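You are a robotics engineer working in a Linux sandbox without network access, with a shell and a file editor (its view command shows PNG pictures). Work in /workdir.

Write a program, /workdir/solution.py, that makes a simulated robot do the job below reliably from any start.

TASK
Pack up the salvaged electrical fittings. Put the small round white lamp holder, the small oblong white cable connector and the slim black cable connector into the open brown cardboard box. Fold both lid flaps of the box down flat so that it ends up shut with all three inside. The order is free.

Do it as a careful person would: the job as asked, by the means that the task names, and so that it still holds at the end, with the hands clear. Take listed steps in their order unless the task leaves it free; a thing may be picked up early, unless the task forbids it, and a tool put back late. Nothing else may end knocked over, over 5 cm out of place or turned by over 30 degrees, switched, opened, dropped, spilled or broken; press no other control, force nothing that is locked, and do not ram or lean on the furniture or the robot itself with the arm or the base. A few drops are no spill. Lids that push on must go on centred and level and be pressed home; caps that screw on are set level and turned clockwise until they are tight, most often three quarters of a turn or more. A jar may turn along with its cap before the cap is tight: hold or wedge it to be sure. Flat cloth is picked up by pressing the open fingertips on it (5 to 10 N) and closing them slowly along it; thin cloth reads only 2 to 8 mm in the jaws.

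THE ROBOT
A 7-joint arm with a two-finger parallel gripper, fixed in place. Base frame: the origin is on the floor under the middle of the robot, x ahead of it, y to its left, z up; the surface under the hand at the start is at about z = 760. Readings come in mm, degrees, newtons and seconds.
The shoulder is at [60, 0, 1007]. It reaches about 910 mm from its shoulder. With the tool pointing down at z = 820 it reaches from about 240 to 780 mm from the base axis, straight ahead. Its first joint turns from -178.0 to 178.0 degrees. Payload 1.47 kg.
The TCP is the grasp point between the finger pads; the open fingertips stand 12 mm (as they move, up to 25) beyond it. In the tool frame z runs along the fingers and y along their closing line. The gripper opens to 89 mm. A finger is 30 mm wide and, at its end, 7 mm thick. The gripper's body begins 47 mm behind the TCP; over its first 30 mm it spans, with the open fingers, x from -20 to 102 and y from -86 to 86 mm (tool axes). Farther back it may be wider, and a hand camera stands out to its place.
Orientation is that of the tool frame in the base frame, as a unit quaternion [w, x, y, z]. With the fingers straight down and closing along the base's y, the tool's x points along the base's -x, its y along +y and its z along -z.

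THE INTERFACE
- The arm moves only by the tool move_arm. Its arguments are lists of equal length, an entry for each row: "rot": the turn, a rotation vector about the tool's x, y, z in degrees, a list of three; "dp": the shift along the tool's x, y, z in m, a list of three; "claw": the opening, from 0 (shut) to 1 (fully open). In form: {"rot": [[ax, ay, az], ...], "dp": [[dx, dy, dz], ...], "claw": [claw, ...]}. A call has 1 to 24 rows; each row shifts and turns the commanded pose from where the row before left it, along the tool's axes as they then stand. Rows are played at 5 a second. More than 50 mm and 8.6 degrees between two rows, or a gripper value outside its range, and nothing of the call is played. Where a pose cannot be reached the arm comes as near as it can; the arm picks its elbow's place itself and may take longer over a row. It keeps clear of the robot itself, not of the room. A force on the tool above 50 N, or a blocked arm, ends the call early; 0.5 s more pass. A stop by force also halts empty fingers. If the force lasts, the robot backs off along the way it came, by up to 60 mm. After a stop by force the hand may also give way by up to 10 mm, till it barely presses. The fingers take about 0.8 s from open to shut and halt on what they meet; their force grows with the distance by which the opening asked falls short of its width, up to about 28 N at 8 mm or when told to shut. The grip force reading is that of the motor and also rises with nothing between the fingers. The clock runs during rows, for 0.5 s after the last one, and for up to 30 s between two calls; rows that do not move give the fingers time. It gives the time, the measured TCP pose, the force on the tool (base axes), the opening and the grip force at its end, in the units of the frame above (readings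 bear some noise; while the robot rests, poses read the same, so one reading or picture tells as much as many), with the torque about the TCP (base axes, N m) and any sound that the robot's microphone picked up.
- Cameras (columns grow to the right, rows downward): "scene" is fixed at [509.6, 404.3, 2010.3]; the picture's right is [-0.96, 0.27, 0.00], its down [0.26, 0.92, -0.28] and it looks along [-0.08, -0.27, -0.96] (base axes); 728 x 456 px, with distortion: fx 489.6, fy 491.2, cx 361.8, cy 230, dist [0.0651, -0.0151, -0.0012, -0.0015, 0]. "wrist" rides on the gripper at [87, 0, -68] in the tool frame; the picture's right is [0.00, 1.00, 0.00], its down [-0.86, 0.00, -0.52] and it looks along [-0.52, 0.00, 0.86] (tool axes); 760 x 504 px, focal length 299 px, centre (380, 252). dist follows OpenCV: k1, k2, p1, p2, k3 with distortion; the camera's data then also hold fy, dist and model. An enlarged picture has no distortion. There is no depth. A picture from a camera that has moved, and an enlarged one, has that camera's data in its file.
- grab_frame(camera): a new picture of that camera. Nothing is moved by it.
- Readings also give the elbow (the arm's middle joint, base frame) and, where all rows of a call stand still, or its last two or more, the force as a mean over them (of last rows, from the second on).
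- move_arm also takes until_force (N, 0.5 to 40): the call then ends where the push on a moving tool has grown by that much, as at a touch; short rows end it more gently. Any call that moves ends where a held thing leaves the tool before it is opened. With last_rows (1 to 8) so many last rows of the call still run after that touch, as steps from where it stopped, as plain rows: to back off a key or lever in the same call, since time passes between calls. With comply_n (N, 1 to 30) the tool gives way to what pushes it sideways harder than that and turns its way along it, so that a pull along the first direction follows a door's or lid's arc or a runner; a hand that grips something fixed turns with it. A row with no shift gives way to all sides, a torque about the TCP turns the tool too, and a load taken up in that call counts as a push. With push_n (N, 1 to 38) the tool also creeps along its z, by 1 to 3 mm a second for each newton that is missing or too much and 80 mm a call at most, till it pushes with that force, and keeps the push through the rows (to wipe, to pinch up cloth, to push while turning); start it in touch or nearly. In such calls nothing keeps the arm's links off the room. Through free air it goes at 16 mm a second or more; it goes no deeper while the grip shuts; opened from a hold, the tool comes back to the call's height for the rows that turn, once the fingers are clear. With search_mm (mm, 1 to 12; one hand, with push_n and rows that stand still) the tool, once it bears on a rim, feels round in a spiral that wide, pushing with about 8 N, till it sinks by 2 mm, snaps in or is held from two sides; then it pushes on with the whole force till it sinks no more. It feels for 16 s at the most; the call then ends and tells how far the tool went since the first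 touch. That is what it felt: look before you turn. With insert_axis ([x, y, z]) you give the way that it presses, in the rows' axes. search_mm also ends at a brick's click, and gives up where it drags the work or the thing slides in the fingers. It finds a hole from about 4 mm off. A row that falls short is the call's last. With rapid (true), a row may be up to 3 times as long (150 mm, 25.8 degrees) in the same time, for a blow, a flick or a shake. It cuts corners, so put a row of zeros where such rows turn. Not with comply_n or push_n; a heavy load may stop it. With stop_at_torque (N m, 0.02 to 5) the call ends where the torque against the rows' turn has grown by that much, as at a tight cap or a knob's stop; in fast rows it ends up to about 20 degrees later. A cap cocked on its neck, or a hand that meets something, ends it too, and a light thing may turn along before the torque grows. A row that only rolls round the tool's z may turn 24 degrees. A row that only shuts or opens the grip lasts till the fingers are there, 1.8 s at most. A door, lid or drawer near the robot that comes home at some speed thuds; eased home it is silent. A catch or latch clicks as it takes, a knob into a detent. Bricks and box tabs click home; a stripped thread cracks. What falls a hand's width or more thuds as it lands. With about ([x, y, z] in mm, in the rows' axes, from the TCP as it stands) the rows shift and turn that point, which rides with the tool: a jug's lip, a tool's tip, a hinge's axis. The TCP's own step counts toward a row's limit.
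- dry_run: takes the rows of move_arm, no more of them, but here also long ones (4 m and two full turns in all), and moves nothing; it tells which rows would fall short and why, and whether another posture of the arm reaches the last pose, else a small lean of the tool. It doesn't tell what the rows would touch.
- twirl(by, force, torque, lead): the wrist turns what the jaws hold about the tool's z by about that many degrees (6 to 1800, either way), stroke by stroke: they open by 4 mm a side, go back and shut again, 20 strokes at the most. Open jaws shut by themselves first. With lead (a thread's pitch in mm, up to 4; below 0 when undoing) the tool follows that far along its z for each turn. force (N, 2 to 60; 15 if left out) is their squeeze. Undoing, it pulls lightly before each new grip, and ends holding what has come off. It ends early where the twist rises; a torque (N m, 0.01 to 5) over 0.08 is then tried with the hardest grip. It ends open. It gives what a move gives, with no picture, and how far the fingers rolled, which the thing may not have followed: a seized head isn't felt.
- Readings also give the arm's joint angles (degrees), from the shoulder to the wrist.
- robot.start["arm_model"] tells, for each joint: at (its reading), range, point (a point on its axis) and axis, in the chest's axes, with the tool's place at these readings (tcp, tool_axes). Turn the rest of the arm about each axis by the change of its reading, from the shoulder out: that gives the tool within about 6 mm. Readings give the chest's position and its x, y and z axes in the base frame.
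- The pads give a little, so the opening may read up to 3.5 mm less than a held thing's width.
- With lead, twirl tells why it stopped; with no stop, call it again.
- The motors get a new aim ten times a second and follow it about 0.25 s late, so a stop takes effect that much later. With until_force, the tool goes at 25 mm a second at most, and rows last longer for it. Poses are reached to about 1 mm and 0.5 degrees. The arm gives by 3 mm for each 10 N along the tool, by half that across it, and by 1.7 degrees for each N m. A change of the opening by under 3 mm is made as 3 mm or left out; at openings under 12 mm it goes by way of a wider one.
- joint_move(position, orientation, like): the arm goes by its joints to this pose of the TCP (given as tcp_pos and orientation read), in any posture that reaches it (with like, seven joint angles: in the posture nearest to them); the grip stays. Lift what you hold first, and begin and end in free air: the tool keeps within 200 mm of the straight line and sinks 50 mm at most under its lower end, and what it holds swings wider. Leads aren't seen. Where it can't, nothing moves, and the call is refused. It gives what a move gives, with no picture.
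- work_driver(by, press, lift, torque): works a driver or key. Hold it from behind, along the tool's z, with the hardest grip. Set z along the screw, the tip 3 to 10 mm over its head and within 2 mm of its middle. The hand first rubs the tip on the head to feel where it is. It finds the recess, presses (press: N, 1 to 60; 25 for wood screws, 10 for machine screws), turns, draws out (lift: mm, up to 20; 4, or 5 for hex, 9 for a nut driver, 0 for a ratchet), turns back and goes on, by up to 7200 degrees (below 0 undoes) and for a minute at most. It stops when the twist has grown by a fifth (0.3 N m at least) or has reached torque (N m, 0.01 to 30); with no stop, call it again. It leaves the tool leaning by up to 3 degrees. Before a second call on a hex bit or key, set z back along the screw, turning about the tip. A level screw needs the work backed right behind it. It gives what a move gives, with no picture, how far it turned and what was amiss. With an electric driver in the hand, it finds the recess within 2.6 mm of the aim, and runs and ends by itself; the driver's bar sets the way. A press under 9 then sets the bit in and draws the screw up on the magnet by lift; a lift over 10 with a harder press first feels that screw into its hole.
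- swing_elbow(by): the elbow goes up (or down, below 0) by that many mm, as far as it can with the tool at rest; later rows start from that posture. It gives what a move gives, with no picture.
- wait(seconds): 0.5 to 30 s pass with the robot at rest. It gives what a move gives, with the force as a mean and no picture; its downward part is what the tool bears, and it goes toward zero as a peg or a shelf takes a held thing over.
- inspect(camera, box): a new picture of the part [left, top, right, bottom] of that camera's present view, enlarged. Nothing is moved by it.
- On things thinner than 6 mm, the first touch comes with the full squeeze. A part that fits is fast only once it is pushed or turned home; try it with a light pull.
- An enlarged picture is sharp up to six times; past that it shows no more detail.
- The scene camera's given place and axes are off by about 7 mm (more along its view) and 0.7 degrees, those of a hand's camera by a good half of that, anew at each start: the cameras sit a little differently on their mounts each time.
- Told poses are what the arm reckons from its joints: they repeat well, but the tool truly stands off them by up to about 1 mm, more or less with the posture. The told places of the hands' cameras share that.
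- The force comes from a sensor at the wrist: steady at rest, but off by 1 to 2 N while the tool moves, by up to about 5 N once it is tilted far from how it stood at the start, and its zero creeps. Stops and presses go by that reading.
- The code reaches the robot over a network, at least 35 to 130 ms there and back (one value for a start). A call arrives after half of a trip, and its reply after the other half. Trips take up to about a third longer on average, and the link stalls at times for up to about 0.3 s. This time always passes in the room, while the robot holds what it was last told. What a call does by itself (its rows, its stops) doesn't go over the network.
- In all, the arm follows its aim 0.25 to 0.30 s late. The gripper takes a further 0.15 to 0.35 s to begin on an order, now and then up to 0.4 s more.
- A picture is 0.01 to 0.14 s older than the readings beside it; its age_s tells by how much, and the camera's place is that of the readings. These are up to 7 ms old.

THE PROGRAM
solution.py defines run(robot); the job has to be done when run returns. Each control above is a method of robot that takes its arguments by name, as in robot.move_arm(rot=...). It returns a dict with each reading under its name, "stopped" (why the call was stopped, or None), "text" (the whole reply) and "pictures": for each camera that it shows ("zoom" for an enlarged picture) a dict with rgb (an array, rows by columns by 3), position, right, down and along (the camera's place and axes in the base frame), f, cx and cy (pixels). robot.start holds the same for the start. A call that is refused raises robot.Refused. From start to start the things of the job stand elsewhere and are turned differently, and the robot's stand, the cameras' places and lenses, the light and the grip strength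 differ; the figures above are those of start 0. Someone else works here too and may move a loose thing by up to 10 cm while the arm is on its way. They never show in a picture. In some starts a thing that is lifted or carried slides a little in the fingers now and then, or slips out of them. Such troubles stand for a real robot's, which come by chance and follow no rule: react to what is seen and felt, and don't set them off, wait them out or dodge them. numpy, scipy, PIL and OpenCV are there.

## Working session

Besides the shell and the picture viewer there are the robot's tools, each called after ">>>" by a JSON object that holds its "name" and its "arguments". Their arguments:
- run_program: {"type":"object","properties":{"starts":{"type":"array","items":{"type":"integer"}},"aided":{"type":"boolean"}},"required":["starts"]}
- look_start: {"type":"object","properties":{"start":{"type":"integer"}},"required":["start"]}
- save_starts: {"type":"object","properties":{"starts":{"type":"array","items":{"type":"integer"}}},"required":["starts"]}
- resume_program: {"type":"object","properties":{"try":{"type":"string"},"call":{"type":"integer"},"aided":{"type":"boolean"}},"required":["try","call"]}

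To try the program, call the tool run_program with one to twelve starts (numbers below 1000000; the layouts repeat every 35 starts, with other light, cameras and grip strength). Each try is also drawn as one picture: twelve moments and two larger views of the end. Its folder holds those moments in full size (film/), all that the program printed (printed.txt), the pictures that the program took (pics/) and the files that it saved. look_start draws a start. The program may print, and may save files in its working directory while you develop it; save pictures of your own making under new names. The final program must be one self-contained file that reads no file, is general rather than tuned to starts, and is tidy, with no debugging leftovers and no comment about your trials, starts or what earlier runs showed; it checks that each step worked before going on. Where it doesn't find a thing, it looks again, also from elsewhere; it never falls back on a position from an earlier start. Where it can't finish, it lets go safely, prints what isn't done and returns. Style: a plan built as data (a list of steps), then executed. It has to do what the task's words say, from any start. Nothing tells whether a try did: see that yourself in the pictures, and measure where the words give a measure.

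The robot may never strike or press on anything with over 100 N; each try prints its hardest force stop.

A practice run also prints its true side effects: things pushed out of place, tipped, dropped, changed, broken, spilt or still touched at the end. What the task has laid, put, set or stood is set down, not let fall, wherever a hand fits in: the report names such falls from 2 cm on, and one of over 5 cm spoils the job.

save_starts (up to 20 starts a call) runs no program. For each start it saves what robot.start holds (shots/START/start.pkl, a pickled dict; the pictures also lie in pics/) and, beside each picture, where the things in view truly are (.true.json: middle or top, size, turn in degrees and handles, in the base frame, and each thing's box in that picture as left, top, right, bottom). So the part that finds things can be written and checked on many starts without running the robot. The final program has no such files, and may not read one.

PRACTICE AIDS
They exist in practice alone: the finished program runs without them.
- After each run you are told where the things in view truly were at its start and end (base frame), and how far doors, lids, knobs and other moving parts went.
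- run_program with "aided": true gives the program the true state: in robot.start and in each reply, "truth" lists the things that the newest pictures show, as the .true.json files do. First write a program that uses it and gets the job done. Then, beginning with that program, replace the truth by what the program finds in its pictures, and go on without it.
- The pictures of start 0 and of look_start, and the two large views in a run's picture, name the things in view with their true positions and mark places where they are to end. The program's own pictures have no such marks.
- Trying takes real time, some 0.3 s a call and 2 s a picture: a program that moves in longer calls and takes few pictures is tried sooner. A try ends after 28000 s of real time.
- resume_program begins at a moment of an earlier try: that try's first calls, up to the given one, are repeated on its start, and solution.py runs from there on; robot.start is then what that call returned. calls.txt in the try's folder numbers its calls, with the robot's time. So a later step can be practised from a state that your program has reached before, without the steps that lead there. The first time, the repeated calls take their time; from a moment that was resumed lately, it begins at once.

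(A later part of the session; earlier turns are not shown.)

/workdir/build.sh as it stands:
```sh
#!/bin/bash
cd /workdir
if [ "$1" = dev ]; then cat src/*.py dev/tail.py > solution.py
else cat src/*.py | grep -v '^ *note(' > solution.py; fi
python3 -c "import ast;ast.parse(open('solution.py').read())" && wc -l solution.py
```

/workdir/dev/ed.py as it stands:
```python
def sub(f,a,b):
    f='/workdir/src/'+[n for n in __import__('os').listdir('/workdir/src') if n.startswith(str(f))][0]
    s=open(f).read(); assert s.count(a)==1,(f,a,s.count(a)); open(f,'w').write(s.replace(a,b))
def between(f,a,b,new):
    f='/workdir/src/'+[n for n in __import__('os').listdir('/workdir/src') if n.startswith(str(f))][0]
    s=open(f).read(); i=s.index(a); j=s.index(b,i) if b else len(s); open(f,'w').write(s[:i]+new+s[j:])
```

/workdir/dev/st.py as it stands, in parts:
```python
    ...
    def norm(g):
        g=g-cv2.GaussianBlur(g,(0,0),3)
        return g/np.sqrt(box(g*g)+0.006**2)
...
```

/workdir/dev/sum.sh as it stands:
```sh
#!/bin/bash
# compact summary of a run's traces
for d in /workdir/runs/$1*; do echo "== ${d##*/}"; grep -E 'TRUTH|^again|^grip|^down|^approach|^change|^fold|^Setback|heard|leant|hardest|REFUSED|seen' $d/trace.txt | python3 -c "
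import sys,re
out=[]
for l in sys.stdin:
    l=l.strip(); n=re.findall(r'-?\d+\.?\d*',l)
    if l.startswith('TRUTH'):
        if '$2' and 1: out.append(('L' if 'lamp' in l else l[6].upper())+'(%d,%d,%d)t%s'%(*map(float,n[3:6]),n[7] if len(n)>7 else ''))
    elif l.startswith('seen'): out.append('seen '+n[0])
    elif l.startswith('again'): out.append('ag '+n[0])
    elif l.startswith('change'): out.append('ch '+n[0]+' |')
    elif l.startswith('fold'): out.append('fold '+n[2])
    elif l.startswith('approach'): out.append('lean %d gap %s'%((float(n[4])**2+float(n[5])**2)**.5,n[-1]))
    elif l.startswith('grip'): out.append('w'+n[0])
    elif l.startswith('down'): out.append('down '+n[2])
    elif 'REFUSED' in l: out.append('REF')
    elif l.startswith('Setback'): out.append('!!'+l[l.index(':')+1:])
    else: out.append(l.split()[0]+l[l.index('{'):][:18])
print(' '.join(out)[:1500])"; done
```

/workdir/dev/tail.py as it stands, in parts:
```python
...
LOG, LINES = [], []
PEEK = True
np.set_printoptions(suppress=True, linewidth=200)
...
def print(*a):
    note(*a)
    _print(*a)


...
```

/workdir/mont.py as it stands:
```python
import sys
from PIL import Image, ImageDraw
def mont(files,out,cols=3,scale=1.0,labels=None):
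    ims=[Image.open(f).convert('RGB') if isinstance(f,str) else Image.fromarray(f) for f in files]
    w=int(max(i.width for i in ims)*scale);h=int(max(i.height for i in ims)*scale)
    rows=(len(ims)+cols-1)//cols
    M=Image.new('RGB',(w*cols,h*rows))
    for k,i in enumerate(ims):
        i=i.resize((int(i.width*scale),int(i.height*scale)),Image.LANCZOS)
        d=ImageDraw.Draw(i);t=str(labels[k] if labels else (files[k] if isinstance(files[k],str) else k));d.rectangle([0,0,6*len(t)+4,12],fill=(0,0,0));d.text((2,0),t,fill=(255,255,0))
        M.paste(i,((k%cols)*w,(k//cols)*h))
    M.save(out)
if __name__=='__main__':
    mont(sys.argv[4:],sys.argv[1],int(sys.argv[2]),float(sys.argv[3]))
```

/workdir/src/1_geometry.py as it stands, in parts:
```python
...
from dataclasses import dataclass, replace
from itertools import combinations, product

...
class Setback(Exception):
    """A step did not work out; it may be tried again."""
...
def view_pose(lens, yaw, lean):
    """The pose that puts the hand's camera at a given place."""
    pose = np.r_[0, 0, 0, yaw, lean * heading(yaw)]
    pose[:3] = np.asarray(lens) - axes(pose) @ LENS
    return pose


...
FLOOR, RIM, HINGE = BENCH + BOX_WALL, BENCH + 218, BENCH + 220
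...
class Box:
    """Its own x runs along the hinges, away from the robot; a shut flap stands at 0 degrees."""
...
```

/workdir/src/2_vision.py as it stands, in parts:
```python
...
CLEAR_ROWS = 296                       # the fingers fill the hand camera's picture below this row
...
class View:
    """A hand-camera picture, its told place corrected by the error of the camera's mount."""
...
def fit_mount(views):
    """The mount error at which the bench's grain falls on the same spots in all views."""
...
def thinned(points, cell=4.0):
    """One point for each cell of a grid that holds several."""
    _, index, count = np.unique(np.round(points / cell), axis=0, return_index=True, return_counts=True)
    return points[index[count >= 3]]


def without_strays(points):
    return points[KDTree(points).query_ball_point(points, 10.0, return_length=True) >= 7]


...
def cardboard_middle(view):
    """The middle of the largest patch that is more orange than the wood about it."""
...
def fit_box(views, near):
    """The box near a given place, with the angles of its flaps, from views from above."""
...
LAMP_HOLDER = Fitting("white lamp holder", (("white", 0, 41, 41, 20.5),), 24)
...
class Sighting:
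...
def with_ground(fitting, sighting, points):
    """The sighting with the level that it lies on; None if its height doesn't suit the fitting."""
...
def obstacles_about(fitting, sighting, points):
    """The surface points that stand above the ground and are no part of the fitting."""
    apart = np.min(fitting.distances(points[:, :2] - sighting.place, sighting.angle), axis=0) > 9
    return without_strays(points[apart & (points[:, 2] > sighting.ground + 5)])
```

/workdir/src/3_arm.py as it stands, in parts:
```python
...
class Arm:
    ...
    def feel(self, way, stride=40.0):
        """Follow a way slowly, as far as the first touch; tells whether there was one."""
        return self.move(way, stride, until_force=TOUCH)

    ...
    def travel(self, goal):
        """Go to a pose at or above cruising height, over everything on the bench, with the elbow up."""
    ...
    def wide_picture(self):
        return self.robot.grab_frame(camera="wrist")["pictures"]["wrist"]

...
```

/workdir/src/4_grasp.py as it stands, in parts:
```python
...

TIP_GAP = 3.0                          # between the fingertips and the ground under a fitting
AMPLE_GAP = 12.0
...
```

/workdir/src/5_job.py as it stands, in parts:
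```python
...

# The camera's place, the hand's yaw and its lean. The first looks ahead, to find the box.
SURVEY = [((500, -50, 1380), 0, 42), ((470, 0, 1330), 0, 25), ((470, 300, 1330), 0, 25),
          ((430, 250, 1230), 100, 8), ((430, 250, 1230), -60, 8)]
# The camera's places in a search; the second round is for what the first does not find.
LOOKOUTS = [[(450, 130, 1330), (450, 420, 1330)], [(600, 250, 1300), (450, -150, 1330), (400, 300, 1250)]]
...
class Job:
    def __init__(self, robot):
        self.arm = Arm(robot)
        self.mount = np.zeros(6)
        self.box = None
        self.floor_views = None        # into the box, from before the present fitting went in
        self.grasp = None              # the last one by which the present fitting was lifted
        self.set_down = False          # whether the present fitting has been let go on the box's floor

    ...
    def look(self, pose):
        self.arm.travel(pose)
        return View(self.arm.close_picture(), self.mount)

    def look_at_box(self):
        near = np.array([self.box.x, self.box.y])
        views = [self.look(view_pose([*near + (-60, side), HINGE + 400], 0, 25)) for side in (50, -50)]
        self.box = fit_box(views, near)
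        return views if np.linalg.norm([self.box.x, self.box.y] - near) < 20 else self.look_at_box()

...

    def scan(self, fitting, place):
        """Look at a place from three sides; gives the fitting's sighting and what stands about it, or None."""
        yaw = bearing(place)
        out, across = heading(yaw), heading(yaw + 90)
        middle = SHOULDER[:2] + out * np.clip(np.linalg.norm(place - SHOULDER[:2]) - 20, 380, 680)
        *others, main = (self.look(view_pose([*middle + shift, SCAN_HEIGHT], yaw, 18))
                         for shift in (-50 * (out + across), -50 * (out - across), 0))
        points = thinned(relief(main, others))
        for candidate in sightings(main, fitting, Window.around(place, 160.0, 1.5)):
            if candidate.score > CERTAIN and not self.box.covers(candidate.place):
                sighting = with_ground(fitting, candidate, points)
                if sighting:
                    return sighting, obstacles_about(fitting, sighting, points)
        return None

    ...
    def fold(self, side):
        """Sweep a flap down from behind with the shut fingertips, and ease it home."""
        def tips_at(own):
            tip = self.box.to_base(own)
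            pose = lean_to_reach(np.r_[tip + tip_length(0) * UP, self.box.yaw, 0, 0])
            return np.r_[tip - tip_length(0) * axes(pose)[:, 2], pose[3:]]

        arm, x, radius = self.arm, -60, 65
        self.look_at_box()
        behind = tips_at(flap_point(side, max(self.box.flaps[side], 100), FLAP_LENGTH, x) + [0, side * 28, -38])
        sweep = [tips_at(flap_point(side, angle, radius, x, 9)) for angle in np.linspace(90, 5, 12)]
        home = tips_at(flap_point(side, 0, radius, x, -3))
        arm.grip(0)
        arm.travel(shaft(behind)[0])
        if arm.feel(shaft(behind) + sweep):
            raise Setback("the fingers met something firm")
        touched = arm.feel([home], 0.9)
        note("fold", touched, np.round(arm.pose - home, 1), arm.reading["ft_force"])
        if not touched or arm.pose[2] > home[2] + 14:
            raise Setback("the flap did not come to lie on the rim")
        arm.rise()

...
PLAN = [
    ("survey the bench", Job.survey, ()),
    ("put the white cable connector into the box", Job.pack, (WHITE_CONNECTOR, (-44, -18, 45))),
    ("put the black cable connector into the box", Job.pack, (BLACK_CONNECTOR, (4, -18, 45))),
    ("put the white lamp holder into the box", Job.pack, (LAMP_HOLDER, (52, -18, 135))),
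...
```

>>> {"name": "run_program", "arguments": {"starts": [28,19], "aided": true}}

```text
start 28: the program ran to its end; ended at 280 s after 154 calls; force stops 0; side effects: none; picture: runs/015_start28/film.png
truly, at the start (base frame, mm): white lamp holder middle [547.0, 122.0, 772.0], turned 24.0 degrees; white cable connector middle [324.0, 344.0, 769.0], turned -132.0 degrees; black cable connector middle [450.0, 501.0, 767.0], turned 79.0 degrees; back box flap middle [660.0, 24.0, 1025.0], turned to 100.0 degrees (shut 0.0, open 150.0); front box flap middle [660.0, -184.0, 1025.0], turned to 100.0 degrees (shut 0.0, open 150.0); spindle lock button middle [439.0, -129.0, 844.0], slid to -0.0 (shut 0.0, open 3.0); bench grinder switch middle [441.0, -276.0, 888.0], turned to 0.0 degrees (shut 0.0, open 60.0); angle grinder switch middle [358.0, -80.0, 817.0], slid to -0.0 (shut 0.0, open 9.0); angle grinder middle [346.0, -167.0, 806.0], turned -90.0 degrees
truly, at the end (base frame, mm): back box flap middle [660.0, -31.0, 981.0], turned to -0.0 degrees (shut 0.0, open 150.0); front box flap middle [660.0, -129.0, 981.0], turned to -0.0 degrees (shut 0.0, open 150.0); bench grinder switch middle [441.0, -276.0, 888.0], turned to 0.0 degrees (shut 0.0, open 60.0); cardboard box middle [660.0, -80.0, 869.0], turned 0.0 degrees
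truly, parts that move: back box flap turns from 0 (shut) to 150 (open) degrees: 100 at the start, -0 to 100 on the way, -0 at the end; front box flap turns from 0 (shut) to 150 (open) degrees: 100 at the start, -0 to 100.1 on the way, -0 at the end; spindle lock button slides from 0 (shut) to 3 (open) mm: -0 at the start, -0 to -0 on the way, -0 at the end; bench grinder switch turns from 0 (shut) to 60 (open) degrees: 0 at the start, 0 to 0 on the way, 0 at the end; angle grinder switch slides from 0 (shut) to 9 (open) mm: -0 at the start, -0 to -0 on the way, -0 at the end; drill direction switch slides from 0 (shut) to 5 (open) mm: 0 at the start, 0 to 0 on the way, 0 at the end; drill trigger slides from 0 (shut) to 8 (open) mm: -0 at the start, -0 to -0 on the way, -0 at the end; drill torque collar turns from 0 (shut) to 120 (open) degrees: 0 at the start, 0 to 0 on the way, 0 at the end
Done: the three fittings are in the box, and it is shut.

start 19: the program ran to its end; ended at 286 s after 154 calls; force stops 0; side effects: none; picture: runs/015_start19/film.png
truly, at the start (base frame, mm): white lamp holder middle [537.0, 230.0, 772.0], turned 99.0 degrees; cardboard box top [660.0, -80.0, 764.0], turned 0.0 degrees; white cable connector middle [451.0, 487.0, 769.0], turned 151.0 degrees; black cable connector middle [434.0, 217.0, 767.0], turned -151.0 degrees; back box flap middle [660.0, 24.0, 1025.0], turned to 100.0 degrees (shut 0.0, open 150.0); front box flap middle [660.0, -184.0, 1025.0], turned to 100.0 degrees (shut 0.0, open 150.0)
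truly, at the end (base frame, mm): white lamp holder middle [712.0, -98.0, 782.0], turned -157.0 degrees; white cable connector middle [620.0, -95.0, 779.0], turned 135.0 degrees; black cable connector middle [659.0, -104.0, 777.0], turned -135.0 degrees; back box flap middle [660.0, -31.0, 981.0], turned to -0.0 degrees (shut 0.0, open 150.0); front box flap middle [660.0, -129.0, 981.0], turned to -0.0 degrees (shut 0.0, open 150.0); bench grinder switch middle [441.0, -276.0, 888.0], turned to 0.0 degrees (shut 0.0, open 60.0); cardboard box middle [660.0, -80.0, 869.0], turned 0.0 degrees
truly, parts that move: back box flap turns from 0 (shut) to 150 (open) degrees: 100 at the start, -0 to 100 on the way, -0 at the end; front box flap turns from 0 (shut) to 150 (open) degrees: 100 at the start, -0 to 100.1 on the way, -0 at the end; spindle lock button slides from 0 (shut) to 3 (open) mm: -0 at the start, -0 to -0 on the way, -0 at the end; bench grinder switch turns from 0 (shut) to 60 (open) degrees: 0 at the start, 0 to 0 on the way, 0 at the end; angle grinder switch slides from 0 (shut) to 9 (open) mm: -0 at the start, -0 to -0 on the way, -0 at the end; drill direction switch slides from 0 (shut) to 5 (open) mm: 0 at the start, 0 to 0 on the way, 0 at the end; drill trigger slides from 0 (shut) to 8 (open) mm: -0 at the start, -0 to -0 on the way, -0 at the end; drill torque collar turns from 0 (shut) to 120 (open) degrees: 0 at the start, 0 to 0 on the way, 0 at the end
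Done: the three fittings are in the box, and it is shut.
```

```bash
cd /workdir; grep -E 'HELD|^down|^grip' runs/015_start28/trace.txt runs/015_start19/trace.txt -h | cut -c1-120; ls runs/015_start28 | tr '\n' ' '; dev/sum.sh 015; dev/sum.sh 012
```

```text
      HELD 35 white cable connector [ 1.5 -1.3 18.8] -132.0 0
grip 22.0 [ 0.2 -0.5 -0.2 -0.1 -0.  -0.1]
      HELD 37 white cable connector [ 1.6 -0.6 18.4] -132.0 0
      HELD 39 white cable connector [ 0.8 -0.7 20.2] 90.0 26
      HELD 42 white cable connector [ 0.9  0.4 21. ] 90.0 26
      HELD 45 white cable connector [ 0.8  0.  20.9] 135.0 2
      HELD 47 white cable connector [ 1.2 -0.3 22.6] 135.0 3
      HELD 49 white cable connector [ 0.6 -0.8 21.6] 135.0 3
down True [ 0.4  0.3 16.6  0.4  0.   0. ] 22.0 [-0.2, -0.1, 0.4] [248.0, -33.1, 1234.9]
      HELD 72 black cable connector [ 5.5  0.  21.7] 81.0 0
grip 18.0 [ 0.2  0.1  0.7 -0.  -0.2  0. ]
      HELD 74 black cable connector [ 5.5  0.1 23.2] 81.0 10
      HELD 76 black cable connector [ 5.4 -0.4 23.8] 0.0 25
      HELD 79 black cable connector [ 5.4 -0.4 23.6] 0.0 25
      HELD 82 black cable connector [ 5.4  0.1 24.2] 45.0 7
      HELD 84 black cable connector [ 5.3 -0.4 24.2] 45.0 0
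      HELD 86 white cable connector [-34.3 -34.9  22.2] 136.0 0
      HELD 86 black cable connector [ 4.8 -0.5 24.2] 45.0 0
down True [ 1.   0.3 15.2 -0.3  0.  -0.1] 18.0 [-0.1, 0.1, 0.6] [279.8, -35.0, 1203.9]
      HELD 109 white lamp holder [-0.1  0.1 14.9] 24.0 0
grip 40.9 [-0.4  0.6  0.1  0.  -0.1 -0.1]
      HELD 111 white lamp holder [ 0.8 -0.2 14.1] 24.0 0
      HELD 113 white lamp holder [ 0.2 -0.1 14.4] 33.0 25
      HELD 116 white lamp holder [-0.   0.1 14.3] 33.0 25
      HELD 120 white lamp holder [-0.5 -0.6 18.7] 168.0 14
      HELD 122 white lamp holder [-0.4 -0.5 18.8] 168.0 14
      HELD 124 white lamp holder [-0.4  0.4 18.8] 168.0 2
      HELD 126 white lamp holder [-0.2 -0.9 18.5] 168.0 2
      HELD 126 black cable connector [ 34.4 -28.4  24.6] 45.0 0
down True [ 0.7 -0.1 16.7  0.1 -0.1  0. ] 40.3 [0.5, 0.2, 0.5] [310.2, -38.9, 1162.9]
      HELD 35 white cable connector [ 3.9  0.6 18.5] 150.0 0
grip 22.1 [-0.9  0.3 -0.5  0.4  0.   0. ]
      HELD 37 white cable connector [ 4.   0.5 18.1] 150.0 8
      HELD 39 white cable connector [ 4.3 -0.3 18.7] 90.0 25
      HELD 42 white cable connector [ 3.9  0.5 19.2] 90.0 25
      HELD 45 white cable connector [ 4.   0.4 19. ] 135.0 0
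      HELD 47 white cable connector [ 3.7  0.  19.2] 135.0 0
      HELD 49 white cable connector [ 4.4  0.1 18.8] 135.0 0
down True [ 0.5  0.1 11.8 -0.1  0.3  0.2] 22.1 [0.5, 0.1, 0.3] [250.0, -34.1, 1233.9]
      HELD 72 black cable connector [-7.2  0.1 21.4] -153.0 0
grip 18.0 [ 0.1 -0.2  0.4 -0.   0.  -0.1]
      HELD 74 black cable connector [-7.2  0.4 21.8] -153.0 1
      HELD 76 black cable connector [-7.6  0.3 21.7] -180.0 25
      HELD 79 black cable connector [-7.2  0.4 21.1] -180.0 25
      HELD 82 black cable connector [-7.5 -0.4 23. ] -135.0 6
      HELD 84 black cable connector [-7.7 -0.4 22.2] -135.0 0
      HELD 86 white cable connector [-29.  -34.   19.9] 135.0 0
      HELD 86 black cable connector [-7.9  0.  21.8] -135.0 1
down True [ 0.4 -0.4 12.8  0.1 -0.1  0.1] 18.0 [-0.2, -0.1, -0.3] [279.9, -37.1, 1203.9]
      HELD 109 white lamp holder [ 0.1 -0.2 15.5] 99.0 0
grip 40.8 [0.  0.3 0.7 0.4 0.1 0. ]
      HELD 111 white lamp holder [ 0.6  0.5 15.7] 99.0 0
      HELD 113 white lamp holder [ 0.4 -0.  15.4] 70.0 25
      HELD 116 white lamp holder [-0.1 -0.1 15.7] 70.0 25
      HELD 120 white lamp holder [ 0.  -0.6 15.3] -156.0 15
      HELD 122 white lamp holder [ 0.  -0.4 15.5] -156.0 15
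      HELD 124 white lamp holder [ 0.1 -0.  15.6] -157.0 0
      HELD 126 white lamp holder [-0.5 -0.4 15.7] -157.0 0
      HELD 126 black cable connector [ 34.1 -42.1  20.7] -135.0 0
down True [ 0.5  0.  12.9 -0.1  0.   0. ] 40.8 [0.0, -0.3, 0.4] [310.0, -41.1, 1162.9]
calls.txt film film.png log.pkl peek035.jpg peek037.jpg peek039.jpg peek042.jpg peek045.jpg peek047.jpg peek049.jpg peek072.jpg peek074.jpg peek076.jpg peek079.jpg peek082.jpg peek084.jpg peek086.jpg peek109.jpg peek111.jpg peek113.jpg peek116.jpg peek120.jpg peek122.jpg peek124.jpg peek126.jpg pics printed.txt solution.py trace.txt == 015_start19
seen 0.85 lean 0 gap 12.0 ag 0.83 w22.1 lean 0 gap 12.0 down 11.8 ch 0.45 | seen 0.71 lean 0 gap 6.4 ag 0.83 w18.0 lean 0 gap 12.0 down 12.8 ch 0.37 | seen 0.93 lean 0 gap 12.0 ag 0.85 w40.8 lean 0 gap 12.0 REF down 12.9 ch 0.61 | #140{'heard': 'thud',  fold 5.5 #149{'heard': 'thud',  fold 5.5
== 015_start28
seen 0.88 lean 0 gap 12.0 ag 0.95 w22.0 lean 0 gap 12.0 down 16.6 ch 0.51 | seen 0.83 lean 0 gap 12.0 ag 0.86 w18.0 lean 0 gap 12.0 down 15.2 ch 0.29 | seen 0.96 lean 0 gap 12.0 ag 0.82 w40.9 lean 0 gap 12.0 REF down 16.7 ch 0.65 | #140{'heard': 'thud',  fold 6.8 fold 6.7
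== 012_start10
seen 0.84 ag 0.89 w22.0 down 12.8 seen 0.8 ag 0.83 w18.0 down 18.4 seen 0.93 ag 0.85 w40.8 REF down 12.8 #114{'heard': 'thud',  fold 1006.3 #123{'heard': 'thud',  fold 1006.2
== 012_start11
seen 0.8 ag 0.81 w21.9 down 12.3 seen 0.72 ag 0.85 w18.0 down 11.4 seen 0.95 ag 0.87 w40.8 REF down 12.3 #114{'heard': 'thud',  fold 1006.5 #123{'heard': 'thud',  fold 1006.5
== 012_start12
seen 0.88 ag 0.77 w22.0 down 19. seen 0.8 ag 0.53 w18.0 down 18.5 seen 0.93 ag 0.88 w40.9 REF down 18.3 #114{'heard': 'thud',  fold 1006.8 #123{'heard': 'thud',  fold 1006.7
== 012_start14
seen 0.81 ag 0.82 w22.0 down 12.3 seen 0.78 ag 0.49 w18.0 down 12.8 seen 0.94 ag 0.87 w40.7 REF down 11.6 fold 1007.1 fold 1007.2
== 012_start16
seen 0.78 ag 0.82 w22.0 down 13. seen 0.47 seen 0.39 seen 0.38 seen 0.34 seen 0.21 seen 0.51 seen 0.37 seen 0.27 seen 0.26 seen 0.07 seen 0.69 ag 0.74 w18.1 down 11.2 seen 0.95 ag 0.8 w40.7 REF down 13.2 #126{'heard': 'thud',  fold 1006.8 fold 1007.
== 012_start17
seen 0.84 ag 0.86 w21.8 down 12.1 seen 0.63 ag 0.73 w17.9 down 15. seen 0.91 ag 0.85 w40.6 REF down 9.3 #114{'heard': 'thud',  fold 1006.7 #123{'heard': 'thud',  fold 1006.8
```

```bash
cd /workdir; sed -i 's/^PEEK = True/PEEK = False/' dev/tail.py; cat dev/ed.py; python3 - <<'E'
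exec(open('/workdir/dev/ed.py').read())
sub(1,"from itertools import combinations, product","from itertools import combinations, cycle, product")
sub(4,"TIP_GAP = 3.0 ","TIP_GAP = 1.5 ")
between(5,"# The camera's place, the hand's yaw","# The camera's places in a search",'''# The camera's place, the hand's yaw and its lean: over the bench, and looking ahead for the box.
SURVEY = [((430, 250, 1230), -60, 8), ((430, 250, 1230), 100, 8), ((470, 300, 1330), 0, 25),
          ((470, 0, 1330), 0, 25), ((500, -50, 1380), 0, 42)]
VANTAGES = [((500, -50, 1380), 0, 42), ((480, -200, 1350), 0, 35), ((480, 200, 1380), 0, 42)]
''')
sub(5,'''        self.box = None
''','''        self.vantages = cycle(VANTAGES)
        self.box = None
''')
between(5,"    def look_at_box(self):","    def scan(self",'''    def look_wide(self, place):
        self.arm.travel(view_pose(*place))
        return View(self.arm.wide_picture(), self.mount, CLEAR_ROWS)

    def look_at_box(self):
        """Measure the box from two places above it, anew if it was not where they aimed; gives the views."""
        for _ in range(3):
            near = np.array([self.box.x, self.box.y])
            views = [self.look(view_pose([*near + (-60, side), HINGE + 400], 0, 25)) for side in (50, -50)]
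            self.box = fit_box(views, near)
            if np.linalg.norm([self.box.x, self.box.y] - near) < 20:
                return views
        raise Setback("the box does not stay in one place")

    def survey(self):
        """Measure how the camera sits on its mount."""
        self.mount = fit_mount([self.look_wide(place) for place in SURVEY])

    def find_box(self):
        """Look for the box, from another place at each try."""
        self.box = Box(*cardboard_middle(self.look_wide(next(self.vantages))), 0.0, {})
        self.floor_views = self.look_at_box()

''')
sub(5,'''    ("survey the bench", Job.survey, ()),
''','''    ("survey the bench", Job.survey, ()),
    ("find the box", Job.find_box, ()),
''')
sub(5,"touched = arm.feel([home], 0.9)","touched = arm.feel([home], 0.45)")
E
python3 - <<'E'
import numpy as np
exec(open('/workdir/dev/tools.py').read())
e=np.zeros((0,3))
print(thinned(e).shape, without_strays(e).shape, obstacles_about(LAMP_HOLDER,Sighting(1,np.zeros(2),0),e).shape, with_ground(LAMP_HOLDER,Sighting(1,np.zeros(2),0),e))
E
./build.sh dev; sed -n 1,12p runs/014_start31/trace.txt | cut -c1-150
```

```text
def sub(f,a,b):
    f='/workdir/src/'+[n for n in __import__('os').listdir('/workdir/src') if n.startswith(str(f))][0]
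    s=open(f).read(); assert s.count(a)==1,(f,a,s.count(a)); open(f,'w').write(s.replace(a,b))
def between(f,a,b,new):
    f='/workdir/src/'+[n for n in __import__('os').listdir('/workdir/src') if n.startswith(str(f))][0]
    s=open(f).read(); i=s.index(a); j=s.index(b,i) if b else len(s); open(f,'w').write(s[:i]+new+s[j:])
(0, 3) (0, 3) (0, 3) None
1058 solution.py
    #1 joint_move 0  3.3 [480.6, -49.7, 1271.1] w 88.8 f [0.5, -0.5, 0.8] J [-9, -35, 0, 116, 7, 57, -11]  
    #2 grab_frame pic 0
    #3 joint_move 0  4.5 [419.7, 0.3, 1231.9] w 88.8 f [0.1, -0.4, 0.8] J [0, -36, 0, 114, 0, 77, 0]  
    #4 grab_frame pic 1
    #5 joint_move 0  7.2 [420.1, 298.6, 1232.1] w 88.8 f [0.1, -0.3, 1.0] J [47, -11, 1, 92, -18, 82, 49]  
    #6 grab_frame pic 2
    #7 joint_move 0  11.3 [443.2, 174.2, 1150.3] w 88.8 f [-0.1, 0.3, -0.5] J [20, -11, 0, 99, 8, 90, -80]  
    #8 grab_frame pic 3
    #9 joint_move 0  15.8 [391.8, 316.1, 1150.2] w 88.8 f [0.4, -0.3, 0.1] J [32, 0, 16, 86, -8, 96, 108]  
    #10 grab_frame pic 4
    #11 joint_move 0  20.2 [574.7, -45.2, 1281.7] w 88.8 f [0.3, -0.6, 1.0] J [6, -3, -12, 77, 2, 82, -6]  
    #12 inspect pic 5
```

```bash
cd /workdir; python3 - <<'E'
exec(open('/workdir/dev/ed.py').read())
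between(5,"SURVEY = [","VANTAGES",'''SURVEY = [((500, -50, 1380), 0, 42), ((470, 0, 1330), 0, 25), ((470, 300, 1330), 0, 25),
          ((430, 250, 1230), 100, 8), ((430, 250, 1230), -60, 8)]
''')
E
./build.sh dev
```

```text
1058 solution.py
```

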